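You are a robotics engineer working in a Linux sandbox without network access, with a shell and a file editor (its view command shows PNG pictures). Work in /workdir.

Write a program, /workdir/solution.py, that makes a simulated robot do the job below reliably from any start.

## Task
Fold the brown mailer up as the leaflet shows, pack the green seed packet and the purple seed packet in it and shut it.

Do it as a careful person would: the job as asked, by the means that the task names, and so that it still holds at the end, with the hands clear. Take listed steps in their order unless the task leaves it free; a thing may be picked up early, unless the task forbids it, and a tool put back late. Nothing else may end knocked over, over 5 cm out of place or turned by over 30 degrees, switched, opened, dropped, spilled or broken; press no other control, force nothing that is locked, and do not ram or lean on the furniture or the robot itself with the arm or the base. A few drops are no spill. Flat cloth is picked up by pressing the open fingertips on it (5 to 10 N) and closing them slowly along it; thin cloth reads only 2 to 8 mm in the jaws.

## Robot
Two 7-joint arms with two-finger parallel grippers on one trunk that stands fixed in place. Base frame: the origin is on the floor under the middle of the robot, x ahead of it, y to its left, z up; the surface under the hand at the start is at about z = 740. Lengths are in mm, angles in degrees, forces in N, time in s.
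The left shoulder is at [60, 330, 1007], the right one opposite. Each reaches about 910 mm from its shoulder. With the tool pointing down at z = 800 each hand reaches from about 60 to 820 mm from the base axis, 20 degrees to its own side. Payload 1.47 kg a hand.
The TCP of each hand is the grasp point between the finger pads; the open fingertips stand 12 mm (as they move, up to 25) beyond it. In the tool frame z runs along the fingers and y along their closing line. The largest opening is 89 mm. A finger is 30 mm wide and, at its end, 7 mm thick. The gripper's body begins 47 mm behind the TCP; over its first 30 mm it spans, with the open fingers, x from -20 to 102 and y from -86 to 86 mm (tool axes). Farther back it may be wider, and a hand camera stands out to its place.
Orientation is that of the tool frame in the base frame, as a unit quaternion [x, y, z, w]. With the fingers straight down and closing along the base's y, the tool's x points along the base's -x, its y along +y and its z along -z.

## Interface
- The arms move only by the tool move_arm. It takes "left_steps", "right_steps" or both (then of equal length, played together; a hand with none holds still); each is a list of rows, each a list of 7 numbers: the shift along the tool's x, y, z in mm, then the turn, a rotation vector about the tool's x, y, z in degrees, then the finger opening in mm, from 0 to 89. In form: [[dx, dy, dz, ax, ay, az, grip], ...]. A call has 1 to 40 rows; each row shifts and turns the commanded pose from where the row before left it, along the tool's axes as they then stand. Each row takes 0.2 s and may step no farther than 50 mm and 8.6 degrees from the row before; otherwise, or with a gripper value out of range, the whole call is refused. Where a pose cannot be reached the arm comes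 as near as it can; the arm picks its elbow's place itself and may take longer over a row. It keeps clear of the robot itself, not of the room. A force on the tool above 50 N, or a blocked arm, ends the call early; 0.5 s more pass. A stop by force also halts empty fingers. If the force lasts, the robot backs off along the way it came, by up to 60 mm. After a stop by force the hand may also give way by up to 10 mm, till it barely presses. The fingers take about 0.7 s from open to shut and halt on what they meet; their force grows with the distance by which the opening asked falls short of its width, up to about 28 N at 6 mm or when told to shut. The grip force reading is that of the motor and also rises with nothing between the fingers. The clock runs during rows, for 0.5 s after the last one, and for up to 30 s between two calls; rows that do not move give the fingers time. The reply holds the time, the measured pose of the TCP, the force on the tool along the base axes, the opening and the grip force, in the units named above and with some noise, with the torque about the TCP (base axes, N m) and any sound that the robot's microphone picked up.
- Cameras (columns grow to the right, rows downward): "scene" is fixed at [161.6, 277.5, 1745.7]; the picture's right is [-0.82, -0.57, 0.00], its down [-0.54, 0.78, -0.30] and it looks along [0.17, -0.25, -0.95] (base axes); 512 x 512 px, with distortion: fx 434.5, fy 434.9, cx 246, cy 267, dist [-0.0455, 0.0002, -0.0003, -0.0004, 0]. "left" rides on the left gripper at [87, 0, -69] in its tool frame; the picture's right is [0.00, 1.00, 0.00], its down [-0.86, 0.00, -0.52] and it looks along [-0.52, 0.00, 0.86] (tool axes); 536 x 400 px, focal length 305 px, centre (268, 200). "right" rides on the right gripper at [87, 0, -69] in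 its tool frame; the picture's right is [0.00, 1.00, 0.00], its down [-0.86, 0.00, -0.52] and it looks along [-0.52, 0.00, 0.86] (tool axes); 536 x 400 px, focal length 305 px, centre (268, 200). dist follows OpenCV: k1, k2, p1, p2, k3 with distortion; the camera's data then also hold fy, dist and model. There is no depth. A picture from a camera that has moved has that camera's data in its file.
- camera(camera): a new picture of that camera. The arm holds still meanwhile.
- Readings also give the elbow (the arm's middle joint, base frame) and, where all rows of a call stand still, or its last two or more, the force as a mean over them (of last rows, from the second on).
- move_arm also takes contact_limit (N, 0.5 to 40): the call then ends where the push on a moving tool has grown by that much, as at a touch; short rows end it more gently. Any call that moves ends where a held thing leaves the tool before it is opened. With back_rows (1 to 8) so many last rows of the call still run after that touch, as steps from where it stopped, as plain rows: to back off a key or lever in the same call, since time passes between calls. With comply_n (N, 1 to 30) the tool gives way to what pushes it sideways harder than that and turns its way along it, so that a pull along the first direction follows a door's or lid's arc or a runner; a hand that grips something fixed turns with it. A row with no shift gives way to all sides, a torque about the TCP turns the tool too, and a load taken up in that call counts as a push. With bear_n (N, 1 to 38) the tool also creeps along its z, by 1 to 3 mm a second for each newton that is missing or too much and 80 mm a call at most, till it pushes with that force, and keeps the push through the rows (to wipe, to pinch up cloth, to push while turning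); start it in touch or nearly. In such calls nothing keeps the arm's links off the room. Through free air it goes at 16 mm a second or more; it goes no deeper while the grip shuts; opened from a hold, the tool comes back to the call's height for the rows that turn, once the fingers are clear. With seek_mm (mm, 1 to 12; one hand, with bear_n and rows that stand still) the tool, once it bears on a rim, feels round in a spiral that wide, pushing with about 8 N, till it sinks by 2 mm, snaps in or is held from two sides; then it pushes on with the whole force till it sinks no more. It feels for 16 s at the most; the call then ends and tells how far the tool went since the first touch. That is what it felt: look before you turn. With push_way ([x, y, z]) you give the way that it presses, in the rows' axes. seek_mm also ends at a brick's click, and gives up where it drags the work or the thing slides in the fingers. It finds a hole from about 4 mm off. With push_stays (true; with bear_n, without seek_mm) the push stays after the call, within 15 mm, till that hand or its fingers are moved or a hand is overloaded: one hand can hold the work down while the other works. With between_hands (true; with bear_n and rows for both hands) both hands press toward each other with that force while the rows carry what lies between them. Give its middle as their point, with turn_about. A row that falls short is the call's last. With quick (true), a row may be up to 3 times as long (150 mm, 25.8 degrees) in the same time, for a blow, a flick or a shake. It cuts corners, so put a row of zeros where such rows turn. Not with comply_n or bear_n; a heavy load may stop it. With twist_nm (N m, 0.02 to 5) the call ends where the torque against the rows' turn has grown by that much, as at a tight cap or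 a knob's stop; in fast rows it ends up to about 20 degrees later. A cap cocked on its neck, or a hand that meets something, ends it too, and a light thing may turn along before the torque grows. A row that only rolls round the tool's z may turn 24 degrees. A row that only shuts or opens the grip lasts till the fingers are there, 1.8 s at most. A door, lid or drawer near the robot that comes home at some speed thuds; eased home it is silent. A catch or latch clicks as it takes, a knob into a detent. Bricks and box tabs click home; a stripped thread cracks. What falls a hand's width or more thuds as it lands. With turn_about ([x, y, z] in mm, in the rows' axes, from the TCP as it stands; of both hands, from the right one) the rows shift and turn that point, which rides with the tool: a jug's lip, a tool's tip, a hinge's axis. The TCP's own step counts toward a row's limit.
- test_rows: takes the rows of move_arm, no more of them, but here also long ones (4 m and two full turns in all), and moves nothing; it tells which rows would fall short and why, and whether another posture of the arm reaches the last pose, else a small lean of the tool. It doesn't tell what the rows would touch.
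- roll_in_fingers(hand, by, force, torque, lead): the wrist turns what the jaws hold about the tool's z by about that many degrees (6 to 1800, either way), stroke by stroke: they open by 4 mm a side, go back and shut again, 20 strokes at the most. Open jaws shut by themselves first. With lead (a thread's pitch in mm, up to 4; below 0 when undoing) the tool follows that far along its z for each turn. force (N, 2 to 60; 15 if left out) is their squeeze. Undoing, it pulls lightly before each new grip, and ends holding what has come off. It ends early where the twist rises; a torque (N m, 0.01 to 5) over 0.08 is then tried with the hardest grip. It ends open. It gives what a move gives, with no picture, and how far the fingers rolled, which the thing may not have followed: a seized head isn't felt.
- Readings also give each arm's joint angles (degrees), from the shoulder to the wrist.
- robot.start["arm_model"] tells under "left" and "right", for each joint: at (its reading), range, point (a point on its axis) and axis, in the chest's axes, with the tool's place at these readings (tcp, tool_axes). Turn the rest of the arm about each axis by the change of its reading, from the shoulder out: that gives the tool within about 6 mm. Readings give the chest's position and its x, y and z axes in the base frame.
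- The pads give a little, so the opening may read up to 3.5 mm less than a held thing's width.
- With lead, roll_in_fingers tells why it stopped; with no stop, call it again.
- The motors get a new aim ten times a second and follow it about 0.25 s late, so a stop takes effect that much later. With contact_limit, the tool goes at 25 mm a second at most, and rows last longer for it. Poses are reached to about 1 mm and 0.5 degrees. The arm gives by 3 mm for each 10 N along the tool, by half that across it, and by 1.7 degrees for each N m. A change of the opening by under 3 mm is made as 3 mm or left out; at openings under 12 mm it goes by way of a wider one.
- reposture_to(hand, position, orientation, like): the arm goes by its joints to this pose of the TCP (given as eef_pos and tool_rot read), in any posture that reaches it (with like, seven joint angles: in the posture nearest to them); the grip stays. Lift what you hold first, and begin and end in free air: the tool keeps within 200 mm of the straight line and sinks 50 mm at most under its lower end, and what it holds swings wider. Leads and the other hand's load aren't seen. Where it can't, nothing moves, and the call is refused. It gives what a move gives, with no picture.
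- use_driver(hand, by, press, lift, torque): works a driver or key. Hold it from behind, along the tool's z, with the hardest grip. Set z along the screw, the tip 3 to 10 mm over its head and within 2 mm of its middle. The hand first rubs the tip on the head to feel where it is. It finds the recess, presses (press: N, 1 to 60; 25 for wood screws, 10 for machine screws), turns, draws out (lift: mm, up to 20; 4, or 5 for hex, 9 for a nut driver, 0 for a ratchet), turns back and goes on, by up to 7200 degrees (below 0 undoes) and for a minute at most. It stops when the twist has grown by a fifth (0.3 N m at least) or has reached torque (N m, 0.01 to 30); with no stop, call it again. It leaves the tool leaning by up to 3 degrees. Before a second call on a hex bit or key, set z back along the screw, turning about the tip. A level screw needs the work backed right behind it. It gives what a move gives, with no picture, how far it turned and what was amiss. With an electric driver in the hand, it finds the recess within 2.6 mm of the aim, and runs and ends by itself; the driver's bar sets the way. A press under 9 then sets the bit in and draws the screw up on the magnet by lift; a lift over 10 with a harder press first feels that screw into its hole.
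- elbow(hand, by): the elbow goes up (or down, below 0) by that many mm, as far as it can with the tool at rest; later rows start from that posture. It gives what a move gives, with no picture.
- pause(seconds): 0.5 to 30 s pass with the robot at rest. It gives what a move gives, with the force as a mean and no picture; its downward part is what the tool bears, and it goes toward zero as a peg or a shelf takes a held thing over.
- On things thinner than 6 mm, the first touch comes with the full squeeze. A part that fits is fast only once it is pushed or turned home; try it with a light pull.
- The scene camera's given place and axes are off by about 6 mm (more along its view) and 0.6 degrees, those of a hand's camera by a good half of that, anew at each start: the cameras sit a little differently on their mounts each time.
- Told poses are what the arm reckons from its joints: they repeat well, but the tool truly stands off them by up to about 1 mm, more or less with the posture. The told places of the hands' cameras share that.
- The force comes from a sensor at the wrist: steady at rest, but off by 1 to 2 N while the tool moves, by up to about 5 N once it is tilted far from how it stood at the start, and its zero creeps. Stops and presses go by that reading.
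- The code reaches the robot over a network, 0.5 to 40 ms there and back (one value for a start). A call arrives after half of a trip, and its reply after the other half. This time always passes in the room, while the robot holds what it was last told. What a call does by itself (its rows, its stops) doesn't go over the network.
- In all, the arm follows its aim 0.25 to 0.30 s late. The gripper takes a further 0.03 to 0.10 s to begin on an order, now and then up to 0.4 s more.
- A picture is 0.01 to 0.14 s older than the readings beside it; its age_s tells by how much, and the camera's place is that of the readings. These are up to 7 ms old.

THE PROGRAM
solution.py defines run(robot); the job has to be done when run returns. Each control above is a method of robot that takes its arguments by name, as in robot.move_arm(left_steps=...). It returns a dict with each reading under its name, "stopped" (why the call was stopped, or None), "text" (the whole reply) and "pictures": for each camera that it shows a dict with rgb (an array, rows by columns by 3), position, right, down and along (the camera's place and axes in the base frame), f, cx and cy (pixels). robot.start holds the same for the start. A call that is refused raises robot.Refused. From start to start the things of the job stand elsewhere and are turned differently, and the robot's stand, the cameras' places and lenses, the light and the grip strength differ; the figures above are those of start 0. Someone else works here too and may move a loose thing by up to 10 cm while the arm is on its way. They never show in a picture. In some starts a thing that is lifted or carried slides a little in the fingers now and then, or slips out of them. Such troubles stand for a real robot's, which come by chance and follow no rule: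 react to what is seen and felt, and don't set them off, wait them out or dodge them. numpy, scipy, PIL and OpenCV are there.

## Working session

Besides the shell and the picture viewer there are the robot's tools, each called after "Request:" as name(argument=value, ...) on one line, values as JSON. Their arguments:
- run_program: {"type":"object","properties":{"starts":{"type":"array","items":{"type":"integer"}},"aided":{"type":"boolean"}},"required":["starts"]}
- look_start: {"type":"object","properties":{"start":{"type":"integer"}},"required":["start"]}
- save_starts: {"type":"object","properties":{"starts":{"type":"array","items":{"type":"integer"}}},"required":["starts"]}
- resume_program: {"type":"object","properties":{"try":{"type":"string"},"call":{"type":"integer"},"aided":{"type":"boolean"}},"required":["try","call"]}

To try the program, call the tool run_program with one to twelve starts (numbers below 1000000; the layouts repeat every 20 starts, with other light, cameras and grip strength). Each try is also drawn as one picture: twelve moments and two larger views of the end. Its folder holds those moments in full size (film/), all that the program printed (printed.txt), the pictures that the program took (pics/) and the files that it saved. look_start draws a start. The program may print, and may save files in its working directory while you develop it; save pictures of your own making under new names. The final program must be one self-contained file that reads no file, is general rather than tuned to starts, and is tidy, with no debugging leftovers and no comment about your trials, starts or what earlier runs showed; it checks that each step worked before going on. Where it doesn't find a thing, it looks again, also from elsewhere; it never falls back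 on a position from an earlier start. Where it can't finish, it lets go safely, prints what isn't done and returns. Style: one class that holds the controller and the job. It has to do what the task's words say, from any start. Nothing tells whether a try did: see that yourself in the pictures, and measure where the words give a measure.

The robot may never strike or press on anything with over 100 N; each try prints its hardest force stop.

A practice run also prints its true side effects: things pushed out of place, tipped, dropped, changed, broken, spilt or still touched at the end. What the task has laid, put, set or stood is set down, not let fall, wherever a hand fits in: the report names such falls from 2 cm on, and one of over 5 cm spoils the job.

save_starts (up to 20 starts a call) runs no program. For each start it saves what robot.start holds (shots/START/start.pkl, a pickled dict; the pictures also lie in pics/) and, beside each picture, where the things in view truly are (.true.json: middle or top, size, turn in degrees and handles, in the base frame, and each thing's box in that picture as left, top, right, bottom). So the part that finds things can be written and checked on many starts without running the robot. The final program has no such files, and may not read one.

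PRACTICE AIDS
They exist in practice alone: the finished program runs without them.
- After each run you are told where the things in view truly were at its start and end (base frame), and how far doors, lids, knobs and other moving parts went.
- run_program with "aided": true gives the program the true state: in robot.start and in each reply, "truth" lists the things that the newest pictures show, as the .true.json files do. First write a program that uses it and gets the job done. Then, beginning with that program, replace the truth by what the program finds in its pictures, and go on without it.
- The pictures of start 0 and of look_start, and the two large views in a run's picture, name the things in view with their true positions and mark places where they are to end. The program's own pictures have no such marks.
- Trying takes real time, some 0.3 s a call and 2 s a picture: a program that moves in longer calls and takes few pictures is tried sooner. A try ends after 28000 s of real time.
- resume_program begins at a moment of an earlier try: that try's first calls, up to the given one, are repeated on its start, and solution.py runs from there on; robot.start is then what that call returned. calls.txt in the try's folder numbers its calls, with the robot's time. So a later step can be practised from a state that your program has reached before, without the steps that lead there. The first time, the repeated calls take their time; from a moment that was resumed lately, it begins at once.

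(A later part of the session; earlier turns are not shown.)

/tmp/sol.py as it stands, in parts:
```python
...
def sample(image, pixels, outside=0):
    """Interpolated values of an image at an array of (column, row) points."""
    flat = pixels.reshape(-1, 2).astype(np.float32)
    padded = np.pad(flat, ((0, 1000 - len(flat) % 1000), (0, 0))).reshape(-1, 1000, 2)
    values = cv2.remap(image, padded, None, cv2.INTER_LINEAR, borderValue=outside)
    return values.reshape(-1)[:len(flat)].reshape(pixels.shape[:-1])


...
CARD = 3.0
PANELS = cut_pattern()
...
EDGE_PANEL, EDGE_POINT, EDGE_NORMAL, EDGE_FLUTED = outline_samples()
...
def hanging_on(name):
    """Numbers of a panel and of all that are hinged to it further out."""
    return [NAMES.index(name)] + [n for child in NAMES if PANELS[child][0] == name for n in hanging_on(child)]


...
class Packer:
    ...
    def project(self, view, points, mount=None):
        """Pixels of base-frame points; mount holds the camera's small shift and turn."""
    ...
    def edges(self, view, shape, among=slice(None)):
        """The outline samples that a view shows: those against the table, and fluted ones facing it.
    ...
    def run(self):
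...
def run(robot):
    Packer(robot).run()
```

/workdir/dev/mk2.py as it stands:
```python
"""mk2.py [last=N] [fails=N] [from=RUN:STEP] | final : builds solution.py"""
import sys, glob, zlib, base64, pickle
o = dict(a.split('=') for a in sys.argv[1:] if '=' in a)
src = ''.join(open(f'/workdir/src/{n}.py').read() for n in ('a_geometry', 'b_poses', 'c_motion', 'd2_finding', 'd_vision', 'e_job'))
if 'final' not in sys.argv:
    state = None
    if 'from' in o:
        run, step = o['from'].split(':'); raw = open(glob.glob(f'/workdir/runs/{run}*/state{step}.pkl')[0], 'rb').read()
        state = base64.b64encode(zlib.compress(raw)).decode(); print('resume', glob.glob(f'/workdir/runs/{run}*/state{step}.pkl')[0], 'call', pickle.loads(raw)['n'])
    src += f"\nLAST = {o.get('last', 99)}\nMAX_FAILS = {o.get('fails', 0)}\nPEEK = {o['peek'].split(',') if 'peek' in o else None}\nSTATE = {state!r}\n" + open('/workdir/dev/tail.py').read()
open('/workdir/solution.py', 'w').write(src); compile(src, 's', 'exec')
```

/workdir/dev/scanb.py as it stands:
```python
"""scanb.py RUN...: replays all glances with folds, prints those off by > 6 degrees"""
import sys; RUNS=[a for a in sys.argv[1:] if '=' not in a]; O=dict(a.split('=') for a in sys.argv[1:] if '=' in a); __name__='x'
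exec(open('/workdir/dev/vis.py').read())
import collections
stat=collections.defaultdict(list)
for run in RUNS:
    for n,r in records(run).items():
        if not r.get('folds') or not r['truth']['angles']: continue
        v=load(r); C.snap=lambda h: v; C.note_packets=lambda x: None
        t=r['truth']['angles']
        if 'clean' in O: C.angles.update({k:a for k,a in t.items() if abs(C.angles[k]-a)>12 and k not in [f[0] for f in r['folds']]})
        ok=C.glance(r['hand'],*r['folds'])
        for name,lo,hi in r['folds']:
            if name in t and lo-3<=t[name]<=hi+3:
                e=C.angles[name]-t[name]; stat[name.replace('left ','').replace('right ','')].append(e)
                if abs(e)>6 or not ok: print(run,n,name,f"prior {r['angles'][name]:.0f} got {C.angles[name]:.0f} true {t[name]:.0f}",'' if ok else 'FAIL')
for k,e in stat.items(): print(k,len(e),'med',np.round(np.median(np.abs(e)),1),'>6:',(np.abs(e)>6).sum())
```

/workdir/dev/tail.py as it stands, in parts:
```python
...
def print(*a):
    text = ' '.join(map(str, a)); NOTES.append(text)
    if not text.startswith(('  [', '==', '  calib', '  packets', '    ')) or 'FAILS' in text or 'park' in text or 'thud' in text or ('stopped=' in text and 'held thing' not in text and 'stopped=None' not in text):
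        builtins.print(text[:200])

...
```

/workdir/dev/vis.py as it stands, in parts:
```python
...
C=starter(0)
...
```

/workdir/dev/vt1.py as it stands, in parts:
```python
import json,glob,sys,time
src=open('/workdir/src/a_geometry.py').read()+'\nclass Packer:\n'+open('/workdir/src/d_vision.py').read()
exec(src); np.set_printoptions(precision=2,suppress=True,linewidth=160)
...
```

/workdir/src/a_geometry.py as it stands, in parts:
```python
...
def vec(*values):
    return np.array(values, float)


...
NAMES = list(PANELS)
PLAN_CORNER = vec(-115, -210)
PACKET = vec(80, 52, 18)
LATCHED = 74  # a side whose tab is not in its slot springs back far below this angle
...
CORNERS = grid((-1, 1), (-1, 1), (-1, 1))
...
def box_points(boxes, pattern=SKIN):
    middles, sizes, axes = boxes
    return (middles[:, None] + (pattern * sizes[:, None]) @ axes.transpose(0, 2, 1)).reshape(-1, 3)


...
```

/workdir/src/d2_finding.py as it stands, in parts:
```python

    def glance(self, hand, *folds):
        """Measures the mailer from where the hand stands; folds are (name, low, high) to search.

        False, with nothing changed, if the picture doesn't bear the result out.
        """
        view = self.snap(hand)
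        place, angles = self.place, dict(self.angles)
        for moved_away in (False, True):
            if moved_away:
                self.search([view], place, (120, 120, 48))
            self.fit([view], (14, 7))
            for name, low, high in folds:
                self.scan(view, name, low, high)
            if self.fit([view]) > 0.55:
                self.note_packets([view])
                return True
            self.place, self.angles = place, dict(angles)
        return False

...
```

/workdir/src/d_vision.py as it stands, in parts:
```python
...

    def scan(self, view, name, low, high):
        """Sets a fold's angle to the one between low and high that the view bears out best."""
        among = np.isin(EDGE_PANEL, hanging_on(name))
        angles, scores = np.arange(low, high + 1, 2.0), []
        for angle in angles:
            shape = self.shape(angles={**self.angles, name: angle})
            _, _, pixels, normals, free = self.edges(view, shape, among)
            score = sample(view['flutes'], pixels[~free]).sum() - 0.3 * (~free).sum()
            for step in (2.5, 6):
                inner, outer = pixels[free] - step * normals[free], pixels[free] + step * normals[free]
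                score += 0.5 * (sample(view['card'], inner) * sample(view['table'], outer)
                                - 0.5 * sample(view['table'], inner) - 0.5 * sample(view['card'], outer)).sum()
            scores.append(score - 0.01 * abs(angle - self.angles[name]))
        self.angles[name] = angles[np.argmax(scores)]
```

```bash
cd /workdir; python - <<'E'
p='src/d2_finding.py'; s=open(p).read()
a=s.index("    def scan(self"); b=s.index("    def glance(self")
s=s[:a]+'''    def silhouette(self, view, shape):
        """The pixels that the mailer covers in a view."""
        covered = np.zeros(view['card'].shape, np.uint8)
        for rotation, shift, (*_, outline) in zip(*shape, PANELS.values()):
            corners = np.array([(u, v, z) for u, v in outline for z in (0, CARD)]) @ rotation.T + shift
            cv2.fillConvexPoly(covered, cv2.convexHull(np.int32(16 * self.project(view, corners))), 1, shift=4)
        return covered > 0

    def scan(self, view, name, low, high):
        """Sets a fold's angle to the one between low and high that the view bears out best."""
        among = np.isin(EDGE_PANEL, hanging_on(name))
        angles, scores = np.arange(low, high + 1, 2.0), []
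        for angle in angles:
            shape = self.shape(angles={**self.angles, name: angle})
            _, _, pixels, _, free = self.edges(view, shape, among)
            flutes = np.minimum(sample(view['flutes'], pixels[~free]), FCAP) - FOFF
            area = (view['card'] - view['table'])[self.silhouette(view, shape)].sum()
            scores.append(flutes.sum() + area / AREA - PRIOR * abs(angle - self.angles[name]))
        self.angles[name] = angles[np.argmax(scores)]

'''+s[b:]
open(p,'w').write(s)
p='dev/scanb.py'; s=open(p).read()
s=s.replace("import collections","import collections\nFCAP,FOFF,AREA,PRIOR=eval(O.get('p','2,0.3,20,0.01'))")
s=s.replace("if abs(e)>6 or not ok: print","if 'v' in O and (abs(e)>6 or not ok): print")
s=s.replace("for k,e in stat.items(): print(k,len(e),'med',np.round(np.median(np.abs(e)),1),'>6:',(np.abs(e)>6).sum())","print(O.get('p'),' | '.join(f'{k} {(np.abs(e)>6).sum()}/{len(e)} {np.median(np.abs(e)):.1f}' for k,e in stat.items()))")
open(p,'w').write(s)
E
export OMP_NUM_THREADS=1; R="043_start7 045_start3 052_start3 053_start100 053_start109 053_start117 clean=1"
(python dev/scanb.py $R p=2,0.3,20,0.01; python dev/scanb.py $R p=1,0.5,20,0.03) > /tmp/a.txt & (python dev/scanb.py $R p=1,0.4,40,0.03; python dev/scanb.py $R p=1.5,0.6,30,0.05 v=1) > /tmp/b.txt; wait; cat /tmp/a.txt /tmp/b.txt
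```

```text
043_start7 50 front wall prior -0 got 12 true 19 
043_start7 60 left front ear prior -20 got -20 true -13 
052_start3 574 lid prior 90 got 82 true 92 
052_start3 576 lid prior 82 got 80 true 92 
052_start3 576 left wing prior 94 got 75 true 95 
052_start3 592 left wing prior 93 got 68 true 95 
052_start3 598 left wing prior 93 got 70 true 95 
052_start3 604 left wing prior 93 got 67 true 95 
052_start3 609 lid prior 12 got 13 true 91 
052_start3 609 left wing prior 67 got 66 true 95 
052_start3 625 left wing prior 93 got 68 true 95 
052_start3 631 left wing prior 93 got 68 true 95 
052_start3 637 left wing prior 93 got 67 true 94 
053_start100 387 right inner wall prior 90 got 90 true 99 
053_start100 547 lid prior 29 got 13 true 27 
053_start100 547 flap prior 64 got 92 true 66 
053_start100 552 lid prior 13 got 13 true 27 
053_start100 554 flap prior 92 got 79 true 66 
053_start100 554 right wing prior 93 got 68 true 94 
053_start109 538 lid prior 29 got 13 true 26 
053_start109 538 flap prior 64 got 90 true 66 
053_start109 543 lid prior 13 got 13 true 26 
053_start109 545 flap prior 90 got 81 true 66 
053_start109 545 right wing prior 95 got 68 true 95 
053_start109 562 lid prior 29 got 13 true 29 
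053_start109 562 flap prior 88 got 30 true 66 
053_start109 567 lid prior 13 got 12 true 29 
053_start109 569 right wing prior 94 got 68 true 95 
053_start117 412 right inner wall prior 60 got 60 true 34 
front wall 16 med 0.2 >6: 1
front ear 30 med 0.8 >6: 1
back wall 15 med 1.2 >6: 0
back ear 20 med 0.9 >6: 0
lid 19 med 2.7 >6: 9
wing 14 med 26.7 >6: 11
flap 12 med 2.6 >6: 5
wall 2 med 4.3 >6: 0
inner wall 2 med 17.4 >6: 2
043_start7 50 front wall prior -0 got 12 true 19 
043_start7 60 left front ear prior -20 got -20 true -13 
052_start3 574 lid prior 90 got 82 true 92 
052_start3 576 lid prior 82 got 80 true 92 
052_start3 576 left wing prior 94 got 75 true 95 
052_start3 592 left wing prior 93 got 68 true 95 
052_start3 598 left wing prior 93 got 70 true 95 
052_start3 604 left wing prior 93 got 67 true 95 
052_start3 609 lid prior 12 got 13 true 91 
052_start3 609 left wing prior 67 got 66 true 95 
052_start3 625 left wing prior 93 got 68 true 95 
052_start3 631 left wing prior 93 got 68 true 95 
052_start3 637 left wing prior 93 got 67 true 94 
053_start100 387 right inner wall prior 90 got 90 true 99 
053_start100 547 lid prior 29 got 13 true 27 
053_start100 547 flap prior 64 got 92 true 66 
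053_start100 552 lid prior 13 got 13 true 27 
053_start100 554 flap prior 92 got 79 true 66 
053_start100 554 right wing prior 93 got 68 true 94 
053_start109 538 lid prior 29 got 13 true 26 
053_start109 538 flap prior 64 got 90 true 66 
053_start109 543 lid prior 13 got 13 true 26 
053_start109 545 flap prior 90 got 81 true 66 
053_start109 545 right wing prior 95 got 68 true 95 
053_start109 562 lid prior 29 got 13 true 29 
053_start109 562 flap prior 88 got 30 true 66 
053_start109 567 lid prior 13 got 12 true 29 
053_start109 569 right wing prior 94 got 68 true 95 
053_start117 412 right inner wall prior 60 got 60 true 34 
front wall 16 med 0.2 >6: 1
front ear 30 med 0.8 >6: 1
back wall 15 med 1.2 >6: 0
back ear 20 med 0.9 >6: 0
lid 19 med 2.7 >6: 9
wing 14 med 26.7 >6: 11
flap 12 med 2.6 >6: 5
wall 2 med 4.3 >6: 0
inner wall 2 med 17.4 >6: 2
043_start7 50 front wall prior -0 got 12 true 19 
043_start7 60 left front ear prior -20 got -20 true -13 
052_start3 574 lid prior 90 got 82 true 92 
052_start3 576 lid prior 82 got 80 true 92 
052_start3 576 left wing prior 94 got 75 true 95 
052_start3 592 left wing prior 93 got 68 true 95 
052_start3 598 left wing prior 93 got 70 true 95 
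052_start3 604 left wing prior 93 got 67 true 95 
052_start3 609 lid prior 12 got 13 true 91 
052_start3 609 left wing prior 67 got 66 true 95 
052_start3 625 left wing prior 93 got 68 true 95 
052_start3 631 left wing prior 93 got 68 true 95 
052_start3 637 left wing prior 93 got 67 true 94 
053_start100 387 right inner wall prior 90 got 90 true 99 
053_start100 547 lid prior 29 got 13 true 27 
053_start100 547 flap prior 64 got 92 true 66 
053_start100 552 lid prior 13 got 13 true 27 
053_start100 554 flap prior 92 got 79 true 66 
053_start100 554 right wing prior 93 got 68 true 94 
053_start109 538 lid prior 29 got 13 true 26 
053_start109 538 flap prior 64 got 90 true 66 
053_start109 543 lid prior 13 got 13 true 26 
053_start109 545 flap prior 90 got 81 true 66 
053_start109 545 right wing prior 95 got 68 true 95 
053_start109 562 lid prior 29 got 13 true 29 
053_start109 562 flap prior 88 got 30 true 66 
053_start109 567 lid prior 13 got 12 true 29 
053_start109 569 right wing prior 94 got 68 true 95 
053_start117 412 right inner wall prior 60 got 60 true 34 
front wall 16 med 0.2 >6: 1
front ear 30 med 0.8 >6: 1
back wall 15 med 1.2 >6: 0
back ear 20 med 0.9 >6: 0
lid 19 med 2.7 >6: 9
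wing 14 med 26.7 >6: 11
flap 12 med 2.6 >6: 5
wall 2 med 4.3 >6: 0
inner wall 2 med 17.4 >6: 2
043_start7 50 front wall prior -0 got 12 true 19 
043_start7 60 left front ear prior -20 got -20 true -13 
052_start3 574 lid prior 90 got 82 true 92 
052_start3 576 lid prior 82 got 80 true 92 
052_start3 576 left wing prior 94 got 75 true 95 
052_start3 592 left wing prior 93 got 68 true 95 
052_start3 598 left wing prior 93 got 70 true 95 
052_start3 604 left wing prior 93 got 67 true 95 
052_start3 609 lid prior 12 got 13 true 91 
052_start3 609 left wing prior 67 got 66 true 95 
052_start3 625 left wing prior 93 got 68 true 95 
052_start3 631 left wing prior 93 got 68 true 95 
052_start3 637 left wing prior 93 got 67 true 94 
053_start100 387 right inner wall prior 90 got 90 true 99 
053_start100 547 lid prior 29 got 13 true 27 
053_start100 547 flap prior 64 got 92 true 66 
053_start100 552 lid prior 13 got 13 true 27 
053_start100 554 flap prior 92 got 79 true 66 
053_start100 554 right wing prior 93 got 68 true 94 
053_start109 538 lid prior 29 got 13 true 26 
053_start109 538 flap prior 64 got 90 true 66 
053_start109 543 lid prior 13 got 13 true 26 
053_start109 545 flap prior 90 got 81 true 66 
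053_start109 545 right wing prior 95 got 68 true 95 
053_start109 562 lid prior 29 got 13 true 29 
053_start109 562 flap prior 88 got 30 true 66 
053_start109 567 lid prior 13 got 12 true 29 
053_start109 569 right wing prior 94 got 68 true 95 
053_start117 412 right inner wall prior 60 got 60 true 34 
front wall 16 med 0.2 >6: 1
front ear 30 med 0.8 >6: 1
back wall 15 med 1.2 >6: 0
back ear 20 med 0.9 >6: 0
lid 19 med 2.7 >6: 9
wing 14 med 26.7 >6: 11
flap 12 med 2.6 >6: 5
wall 2 med 4.3 >6: 0
inner wall 2 med 17.4 >6: 2Traceback (most recent call last):
  File "<stdin>", line 2, in <module>
ValueError: substring not found
```

```bash
cd /workdir; grep -n "def scan\|def glance\|def look\|def station\|def snap" src/*.py; python - <<'E'
import glob
p=[f for f in glob.glob('src/*.py') if 'def scan(self' in open(f).read()][0]; s=open(p).read()
a=s.index("    def scan(self"); b=s.index("    def glance(self")
s=s[:a]+'''    def silhouette(self, view, shape):
        """The pixels that the mailer covers in a view."""
        covered = np.zeros(view['card'].shape, np.uint8)
        for rotation, shift, (*_, outline) in zip(*shape, PANELS.values()):
            corners = np.array([(u, v, z) for u, v in outline for z in (0, CARD)]) @ rotation.T + shift
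            cv2.fillConvexPoly(covered, cv2.convexHull(np.int32(16 * self.project(view, corners))), 1, shift=4)
        return covered > 0

    def scan(self, view, name, low, high):
        """Sets a fold's angle to the one between low and high that the view bears out best."""
        among = np.isin(EDGE_PANEL, hanging_on(name))
        angles, scores = np.arange(low, high + 1, 2.0), []
        for angle in angles:
            shape = self.shape(angles={**self.angles, name: angle})
            _, _, pixels, _, free = self.edges(view, shape, among)
            flutes = np.minimum(sample(view['flutes'], pixels[~free]), FCAP) - FOFF
            area = (view['card'] - view['table'])[self.silhouette(view, shape)].sum()
            scores.append(flutes.sum() + area / AREA - PRIOR * abs(angle - self.angles[name]))
        self.angles[name] = angles[np.argmax(scores)]

'''+s[b:]
open(p,'w').write(s)
p='dev/scanb.py'; s=open(p).read()
s=s.replace("import collections","import collections\nFCAP,FOFF,AREA,PRIOR=eval(O.get('p','2,0.3,20,0.01'))")
s=s.replace("if abs(e)>6 or not ok: print","if 'v' in O and (abs(e)>6 or not ok): print")
s=s.replace("for k,e in stat.items(): print(k,len(e),'med',np.round(np.median(np.abs(e)),1),'>6:',(np.abs(e)>6).sum())","print(O.get('p'),' | '.join(f'{k} {(np.abs(e)>6).sum()}/{len(e)} {np.median(np.abs(e)):.1f}' for k,e in stat.items()))")
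open(p,'w').write(s)
E
[ $? = 0 ] || exit
export OMP_NUM_THREADS=1; R="043_start7 045_start3 052_start3 053_start100 053_start109 053_start117 clean=1"
(python dev/scanb.py $R p=2,0.3,20,0.01; python dev/scanb.py $R p=1,0.5,20,0.03) > /tmp/a.txt & (python dev/scanb.py $R p=1,0.4,40,0.03; python dev/scanb.py $R p=1.5,0.6,30,0.05 v=1) > /tmp/b.txt; wait; cat /tmp/a.txt /tmp/b.txt | tail -30
```

```text
src/b_poses.py:47:def looking(eye, target, azimuth, opening=0):
src/d2_finding.py:2:    def glance(self, hand, *folds):
src/d2_finding.py:21:    def look(self, hand, *folds):
src/d2_finding.py:254:    def station(self, step, sides):
src/d_vision.py:4:    def snap(self, hand):
src/d_vision.py:143:    def scan(self, view, name, low, high):Traceback (most recent call last):
  File "<stdin>", line 3, in <module>
ValueError: substring not found
```

```bash
cd /workdir; sed -i "s/'d2_finding', 'd_vision'/'d_vision', 'd2_finding'/" dev/mk2.py dev/dry2.py; python - <<'E'
p='src/d_vision.py'; s=open(p).read()
a=s.index("    def scan(self")
s=s[:a]+'''    def silhouette(self, view, shape):
        """The pixels that the mailer covers in a view."""
        covered = np.zeros(view['card'].shape, np.uint8)
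        for rotation, shift, (*_, outline) in zip(*shape, PANELS.values()):
            corners = np.array([(u, v, z) for u, v in outline for z in (0, CARD)]) @ rotation.T + shift
            cv2.fillConvexPoly(covered, cv2.convexHull(np.int32(16 * self.project(view, corners))), 1, shift=4)
        return covered > 0

    def scan(self, view, name, low, high):
        """Sets a fold's angle to the one between low and high that the view bears out best."""
        among = np.isin(EDGE_PANEL, hanging_on(name))
        angles, scores = np.arange(low, high + 1, 2.0), []
        for angle in angles:
            shape = self.shape(angles={**self.angles, name: angle})
            _, _, pixels, _, free = self.edges(view, shape, among)
            flutes = np.minimum(sample(view['flutes'], pixels[~free]), FCAP) - FOFF
            area = (view['card'] - view['table'])[self.silhouette(view, shape)].sum()
            scores.append(flutes.sum() + area / AREA - PRIOR * abs(angle - self.angles[name]))
        self.angles[name] = angles[np.argmax(scores)]
'''
open(p,'w').write(s)
p='dev/scanb.py'; s=open(p).read()
s=s.replace("import collections","import collections\nFCAP,FOFF,AREA,PRIOR=eval(O.get('p','2,0.3,20,0.01'))")
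s=s.replace("if abs(e)>6 or not ok: print","if 'v' in O and (abs(e)>6 or not ok): print")
s=s.replace("for k,e in stat.items(): print(k,len(e),'med',np.round(np.median(np.abs(e)),1),'>6:',(np.abs(e)>6).sum())","print(O.get('p'),' | '.join(f'{k} {(np.abs(e)>6).sum()}/{len(e)} {np.median(np.abs(e)):.1f}' for k,e in stat.items()))")
open(p,'w').write(s)
E
[ $? = 0 ] || exit
export OMP_NUM_THREADS=1; R="043_start7 045_start3 052_start3 053_start100 053_start109 053_start117 clean=1"
(python dev/scanb.py $R p=2,0.3,20,0.01; python dev/scanb.py $R p=1,0.5,20,0.03) > /tmp/a.txt & (python dev/scanb.py $R p=1,0.4,40,0.03; python dev/scanb.py $R p=1.5,0.6,30,0.05 v=1) > /tmp/b.txt; wait; cat /tmp/a.txt /tmp/b.txt | tail -30
```

```text
2,0.3,20,0.01 front wall 1/16 0.1 | front ear 1/30 0.8 | back wall 0/15 1.1 | back ear 0/20 0.9 | lid 7/19 1.3 | wing 8/14 19.3 | flap 6/12 9.3 | wall 0/2 1.2 | inner wall 2/2 17.4
1,0.5,20,0.03 front wall 1/16 0.1 | front ear 1/30 0.6 | back wall 0/15 1.1 | back ear 0/20 1.0 | lid 6/19 1.3 | wing 7/14 9.4 | flap 6/12 9.3 | wall 0/2 1.2 | inner wall 2/2 17.4
1,0.4,40,0.03 front wall 1/16 0.1 | front ear 1/30 0.8 | back wall 0/15 1.1 | back ear 0/20 1.0 | lid 7/19 1.3 | wing 7/14 4.3 | flap 6/12 8.6 | wall 0/2 1.2 | inner wall 2/2 17.4
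043_start7 50 front wall prior -0 got 8 true 19 
043_start7 60 left front ear prior -20 got -20 true -13 
052_start3 517 lid prior 0 got -30 true -1 
052_start3 549 lid prior -40 got -69 true -40 
052_start3 549 flap prior 64 got 0 true 67 
052_start3 574 lid prior 90 got 85 true 92 
052_start3 576 lid prior 82 got 84 true 92 
052_start3 592 left wing prior 93 got 114 true 95 
052_start3 598 left wing prior 93 got 102 true 95 
052_start3 604 left wing prior 93 got 116 true 95 
052_start3 609 lid prior 12 got 26 true 91 
052_start3 609 flap prior 90 got 100 true 89 
052_start3 609 left wing prior 67 got 116 true 95 
052_start3 625 left wing prior 93 got 106 true 95 
052_start3 631 left wing prior 93 got 116 true 95 
052_start3 637 left wing prior 93 got 116 true 94 
053_start100 387 right inner wall prior 90 got 90 true 99 
053_start100 554 flap prior 92 got 80 true 66 
053_start109 502 lid prior 0 got -30 true -1 
053_start109 532 flap prior 64 got 0 true 66 
053_start109 545 flap prior 90 got 82 true 66 
053_start109 562 lid prior 29 got 41 true 29 
053_start109 562 flap prior 88 got 81 true 66 
053_start117 412 right inner wall prior 60 got 60 true 34 
1.5,0.6,30,0.05 front wall 1/16 0.1 | front ear 1/30 0.8 | back wall 0/15 1.1 | back ear 0/20 0.9 | lid 7/19 1.3 | wing 7/14 4.3 | flap 6/12 7.2 | wall 0/2 1.2 | inner wall 2/2 17.4
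```

```bash
cd /workdir; python - <<'E'
p='src/d_vision.py'; s=open(p).read()
a=s.index("    def silhouette(self")
s=s[:a]+'''    def silhouette(self, view, solids):
        """The pixels covered by convex solids, each given by its corners."""
        covered = np.zeros(view['card'].shape, np.uint8)
        for corners in solids:
            cv2.fillConvexPoly(covered, cv2.convexHull(np.int32(16 * self.project(view, corners))), 1, shift=4)
        return covered > 0

    def scan(self, view, name, low, high):
        """Sets a fold's angle to the one between low and high that the view bears out best."""
        hands = np.vstack([box_points(boxes, CORNERS) for boxes in view['hands']]).reshape(-1, 8, 3)
        ahead = ((hands - view['position']) @ view['axes'][2]).min(1) > 10
        evidence = (2 * view['card'] - 1) * ~self.silhouette(view, hands[ahead])
        among = np.isin(EDGE_PANEL, hanging_on(name))
        angles, scores = np.arange(low, high + 1, 2.0), []
        for angle in angles:
            shape = self.shape(angles={**self.angles, name: angle})
            _, _, pixels, _, free = self.edges(view, shape, among)
            flutes = np.minimum(sample(view['flutes'], pixels[~free]), FCAP) - FOFF
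            covered = self.silhouette(view, [corners @ rotation.T + shift
                                             for corners, rotation, shift in zip(PANEL_CORNERS, *shape)])
            scores.append(flutes.sum() + evidence[covered].sum() / AREA - PRIOR * abs(angle - self.angles[name]))
        self.angles[name] = angles[np.argmax(scores)]
'''
open(p,'w').write(s)
p='src/a_geometry.py'; s=open(p).read()
s=s.replace("PLAN_CORNER = vec(-115, -210)\n","PANEL_CORNERS = [np.array([(u, v, z) for u, v in outline for z in (0, CARD)]) for *_, outline in PANELS.values()]\nPLAN_CORNER = vec(-115, -210)\n")
open(p,'w').write(s)
p='dev/scanb.py'; s=open(p).read()
s=s.replace("        if not r.get('folds')","        if run[:3]=='052' and n>577: continue\n        if not r.get('folds')")
s=s.replace("if abs(C.angles[k]-a)>12 and k not in [f[0] for f in r['folds']]})","if abs(C.angles[k]-a)>12 and k not in [f[0] for f in r['folds']]})\n        if 'clean' in O and 'flap' in t and abs(C.angles['flap']-t['flap'])>12: C.angles['flap']=64.")
open(p,'w').write(s)
E
[ $? = 0 ] || exit
export OMP_NUM_THREADS=1; R="043_start7 045_start3 052_start3 053_start100 053_start109 053_start117 clean=1"
(python dev/scanb.py $R p=2,0.3,20,0.01; python dev/scanb.py $R p=1,0.5,20,0.03) > /tmp/a.txt & (python dev/scanb.py $R p=1,0.4,40,0.03; python dev/scanb.py $R p=1.5,0.6,30,0.05 v=1) > /tmp/b.txt; wait; cat /tmp/a.txt /tmp/b.txt | tail -30
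```

```text
2,0.3,20,0.01 front wall 1/16 0.1 | front ear 1/30 0.7 | back wall 0/15 1.1 | back ear 0/20 0.9 | lid 2/18 1.3 | wing 2/7 0.7 | flap 1/11 1.2 | wall 0/2 1.8 | inner wall 2/2 17.4
1,0.5,20,0.03 front wall 1/16 0.1 | front ear 1/30 0.5 | back wall 0/15 1.1 | back ear 0/20 1.1 | lid 2/18 1.3 | wing 1/7 0.7 | flap 1/11 1.2 | wall 0/2 1.6 | inner wall 2/2 17.4
1,0.4,40,0.03 front wall 1/16 0.1 | front ear 1/30 0.6 | back wall 0/15 1.1 | back ear 0/20 1.1 | lid 2/18 1.3 | wing 1/7 0.9 | flap 1/11 1.2 | wall 0/2 1.6 | inner wall 2/2 17.4
043_start7 50 front wall prior -0 got 4 true 19 
043_start7 60 left front ear prior -20 got -20 true -13 
052_start3 574 lid prior 90 got 85 true 92 
052_start3 576 lid prior 82 got 84 true 92 
053_start100 387 right inner wall prior 90 got 90 true 99 
053_start109 538 flap prior 64 got 56 true 66 
053_start109 545 right wing prior 95 got 88 true 95 
053_start117 412 right inner wall prior 60 got 60 true 34 
1.5,0.6,30,0.05 front wall 1/16 0.1 | front ear 1/30 0.8 | back wall 0/15 1.1 | back ear 0/20 1.1 | lid 2/18 1.3 | wing 1/7 0.7 | flap 1/11 1.2 | wall 0/2 1.6 | inner wall 2/2 17.4
```

```bash
cd /workdir; wc -l src/* dev/*; ls runs | tail -8
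```

```text
   282 src/a_geometry.py
   311 src/b_poses.py
   291 src/c_motion.py
   282 src/d2_finding.py
   164 src/d_vision.py
   583 src/e_job.py
    10 dev/NOTES.md
    24 dev/bik.py
    29 dev/dry.py
    37 dev/dry2.py
    62 dev/dry3.py
     3 dev/dryall.sh
    34 dev/e1.py
    83 dev/e10.py
   110 dev/e11.py
    20 dev/e12.py
    11 dev/e13.py
    16 dev/e2.py
    80 dev/e3.py
    34 dev/e4.py
    86 dev/e5.py
    83 dev/e6.py
    96 dev/e7.py
    78 dev/e8.py
    96 dev/e9.py
    34 dev/geom.py
    44 dev/lib0.py
   157 dev/lib1.py
    12 dev/m.py
    25 dev/map1.py
     2 dev/mk.sh
    11 dev/mk2.py
    59 dev/model.py
     4 dev/mont.py
    13 dev/pk.py
    25 dev/rect.py
    15 dev/revis.py
    20 dev/scanb.py
     9 dev/showmap.py
    36 dev/side2d.py
   168 dev/tail.py
    32 dev/vis.py
    20 dev/vt1.py
    14 dev/why.py
  3605 total
049_start3
050_start3
051_start3
052_start3
053_start100
053_start109
053_start112
053_start117
```

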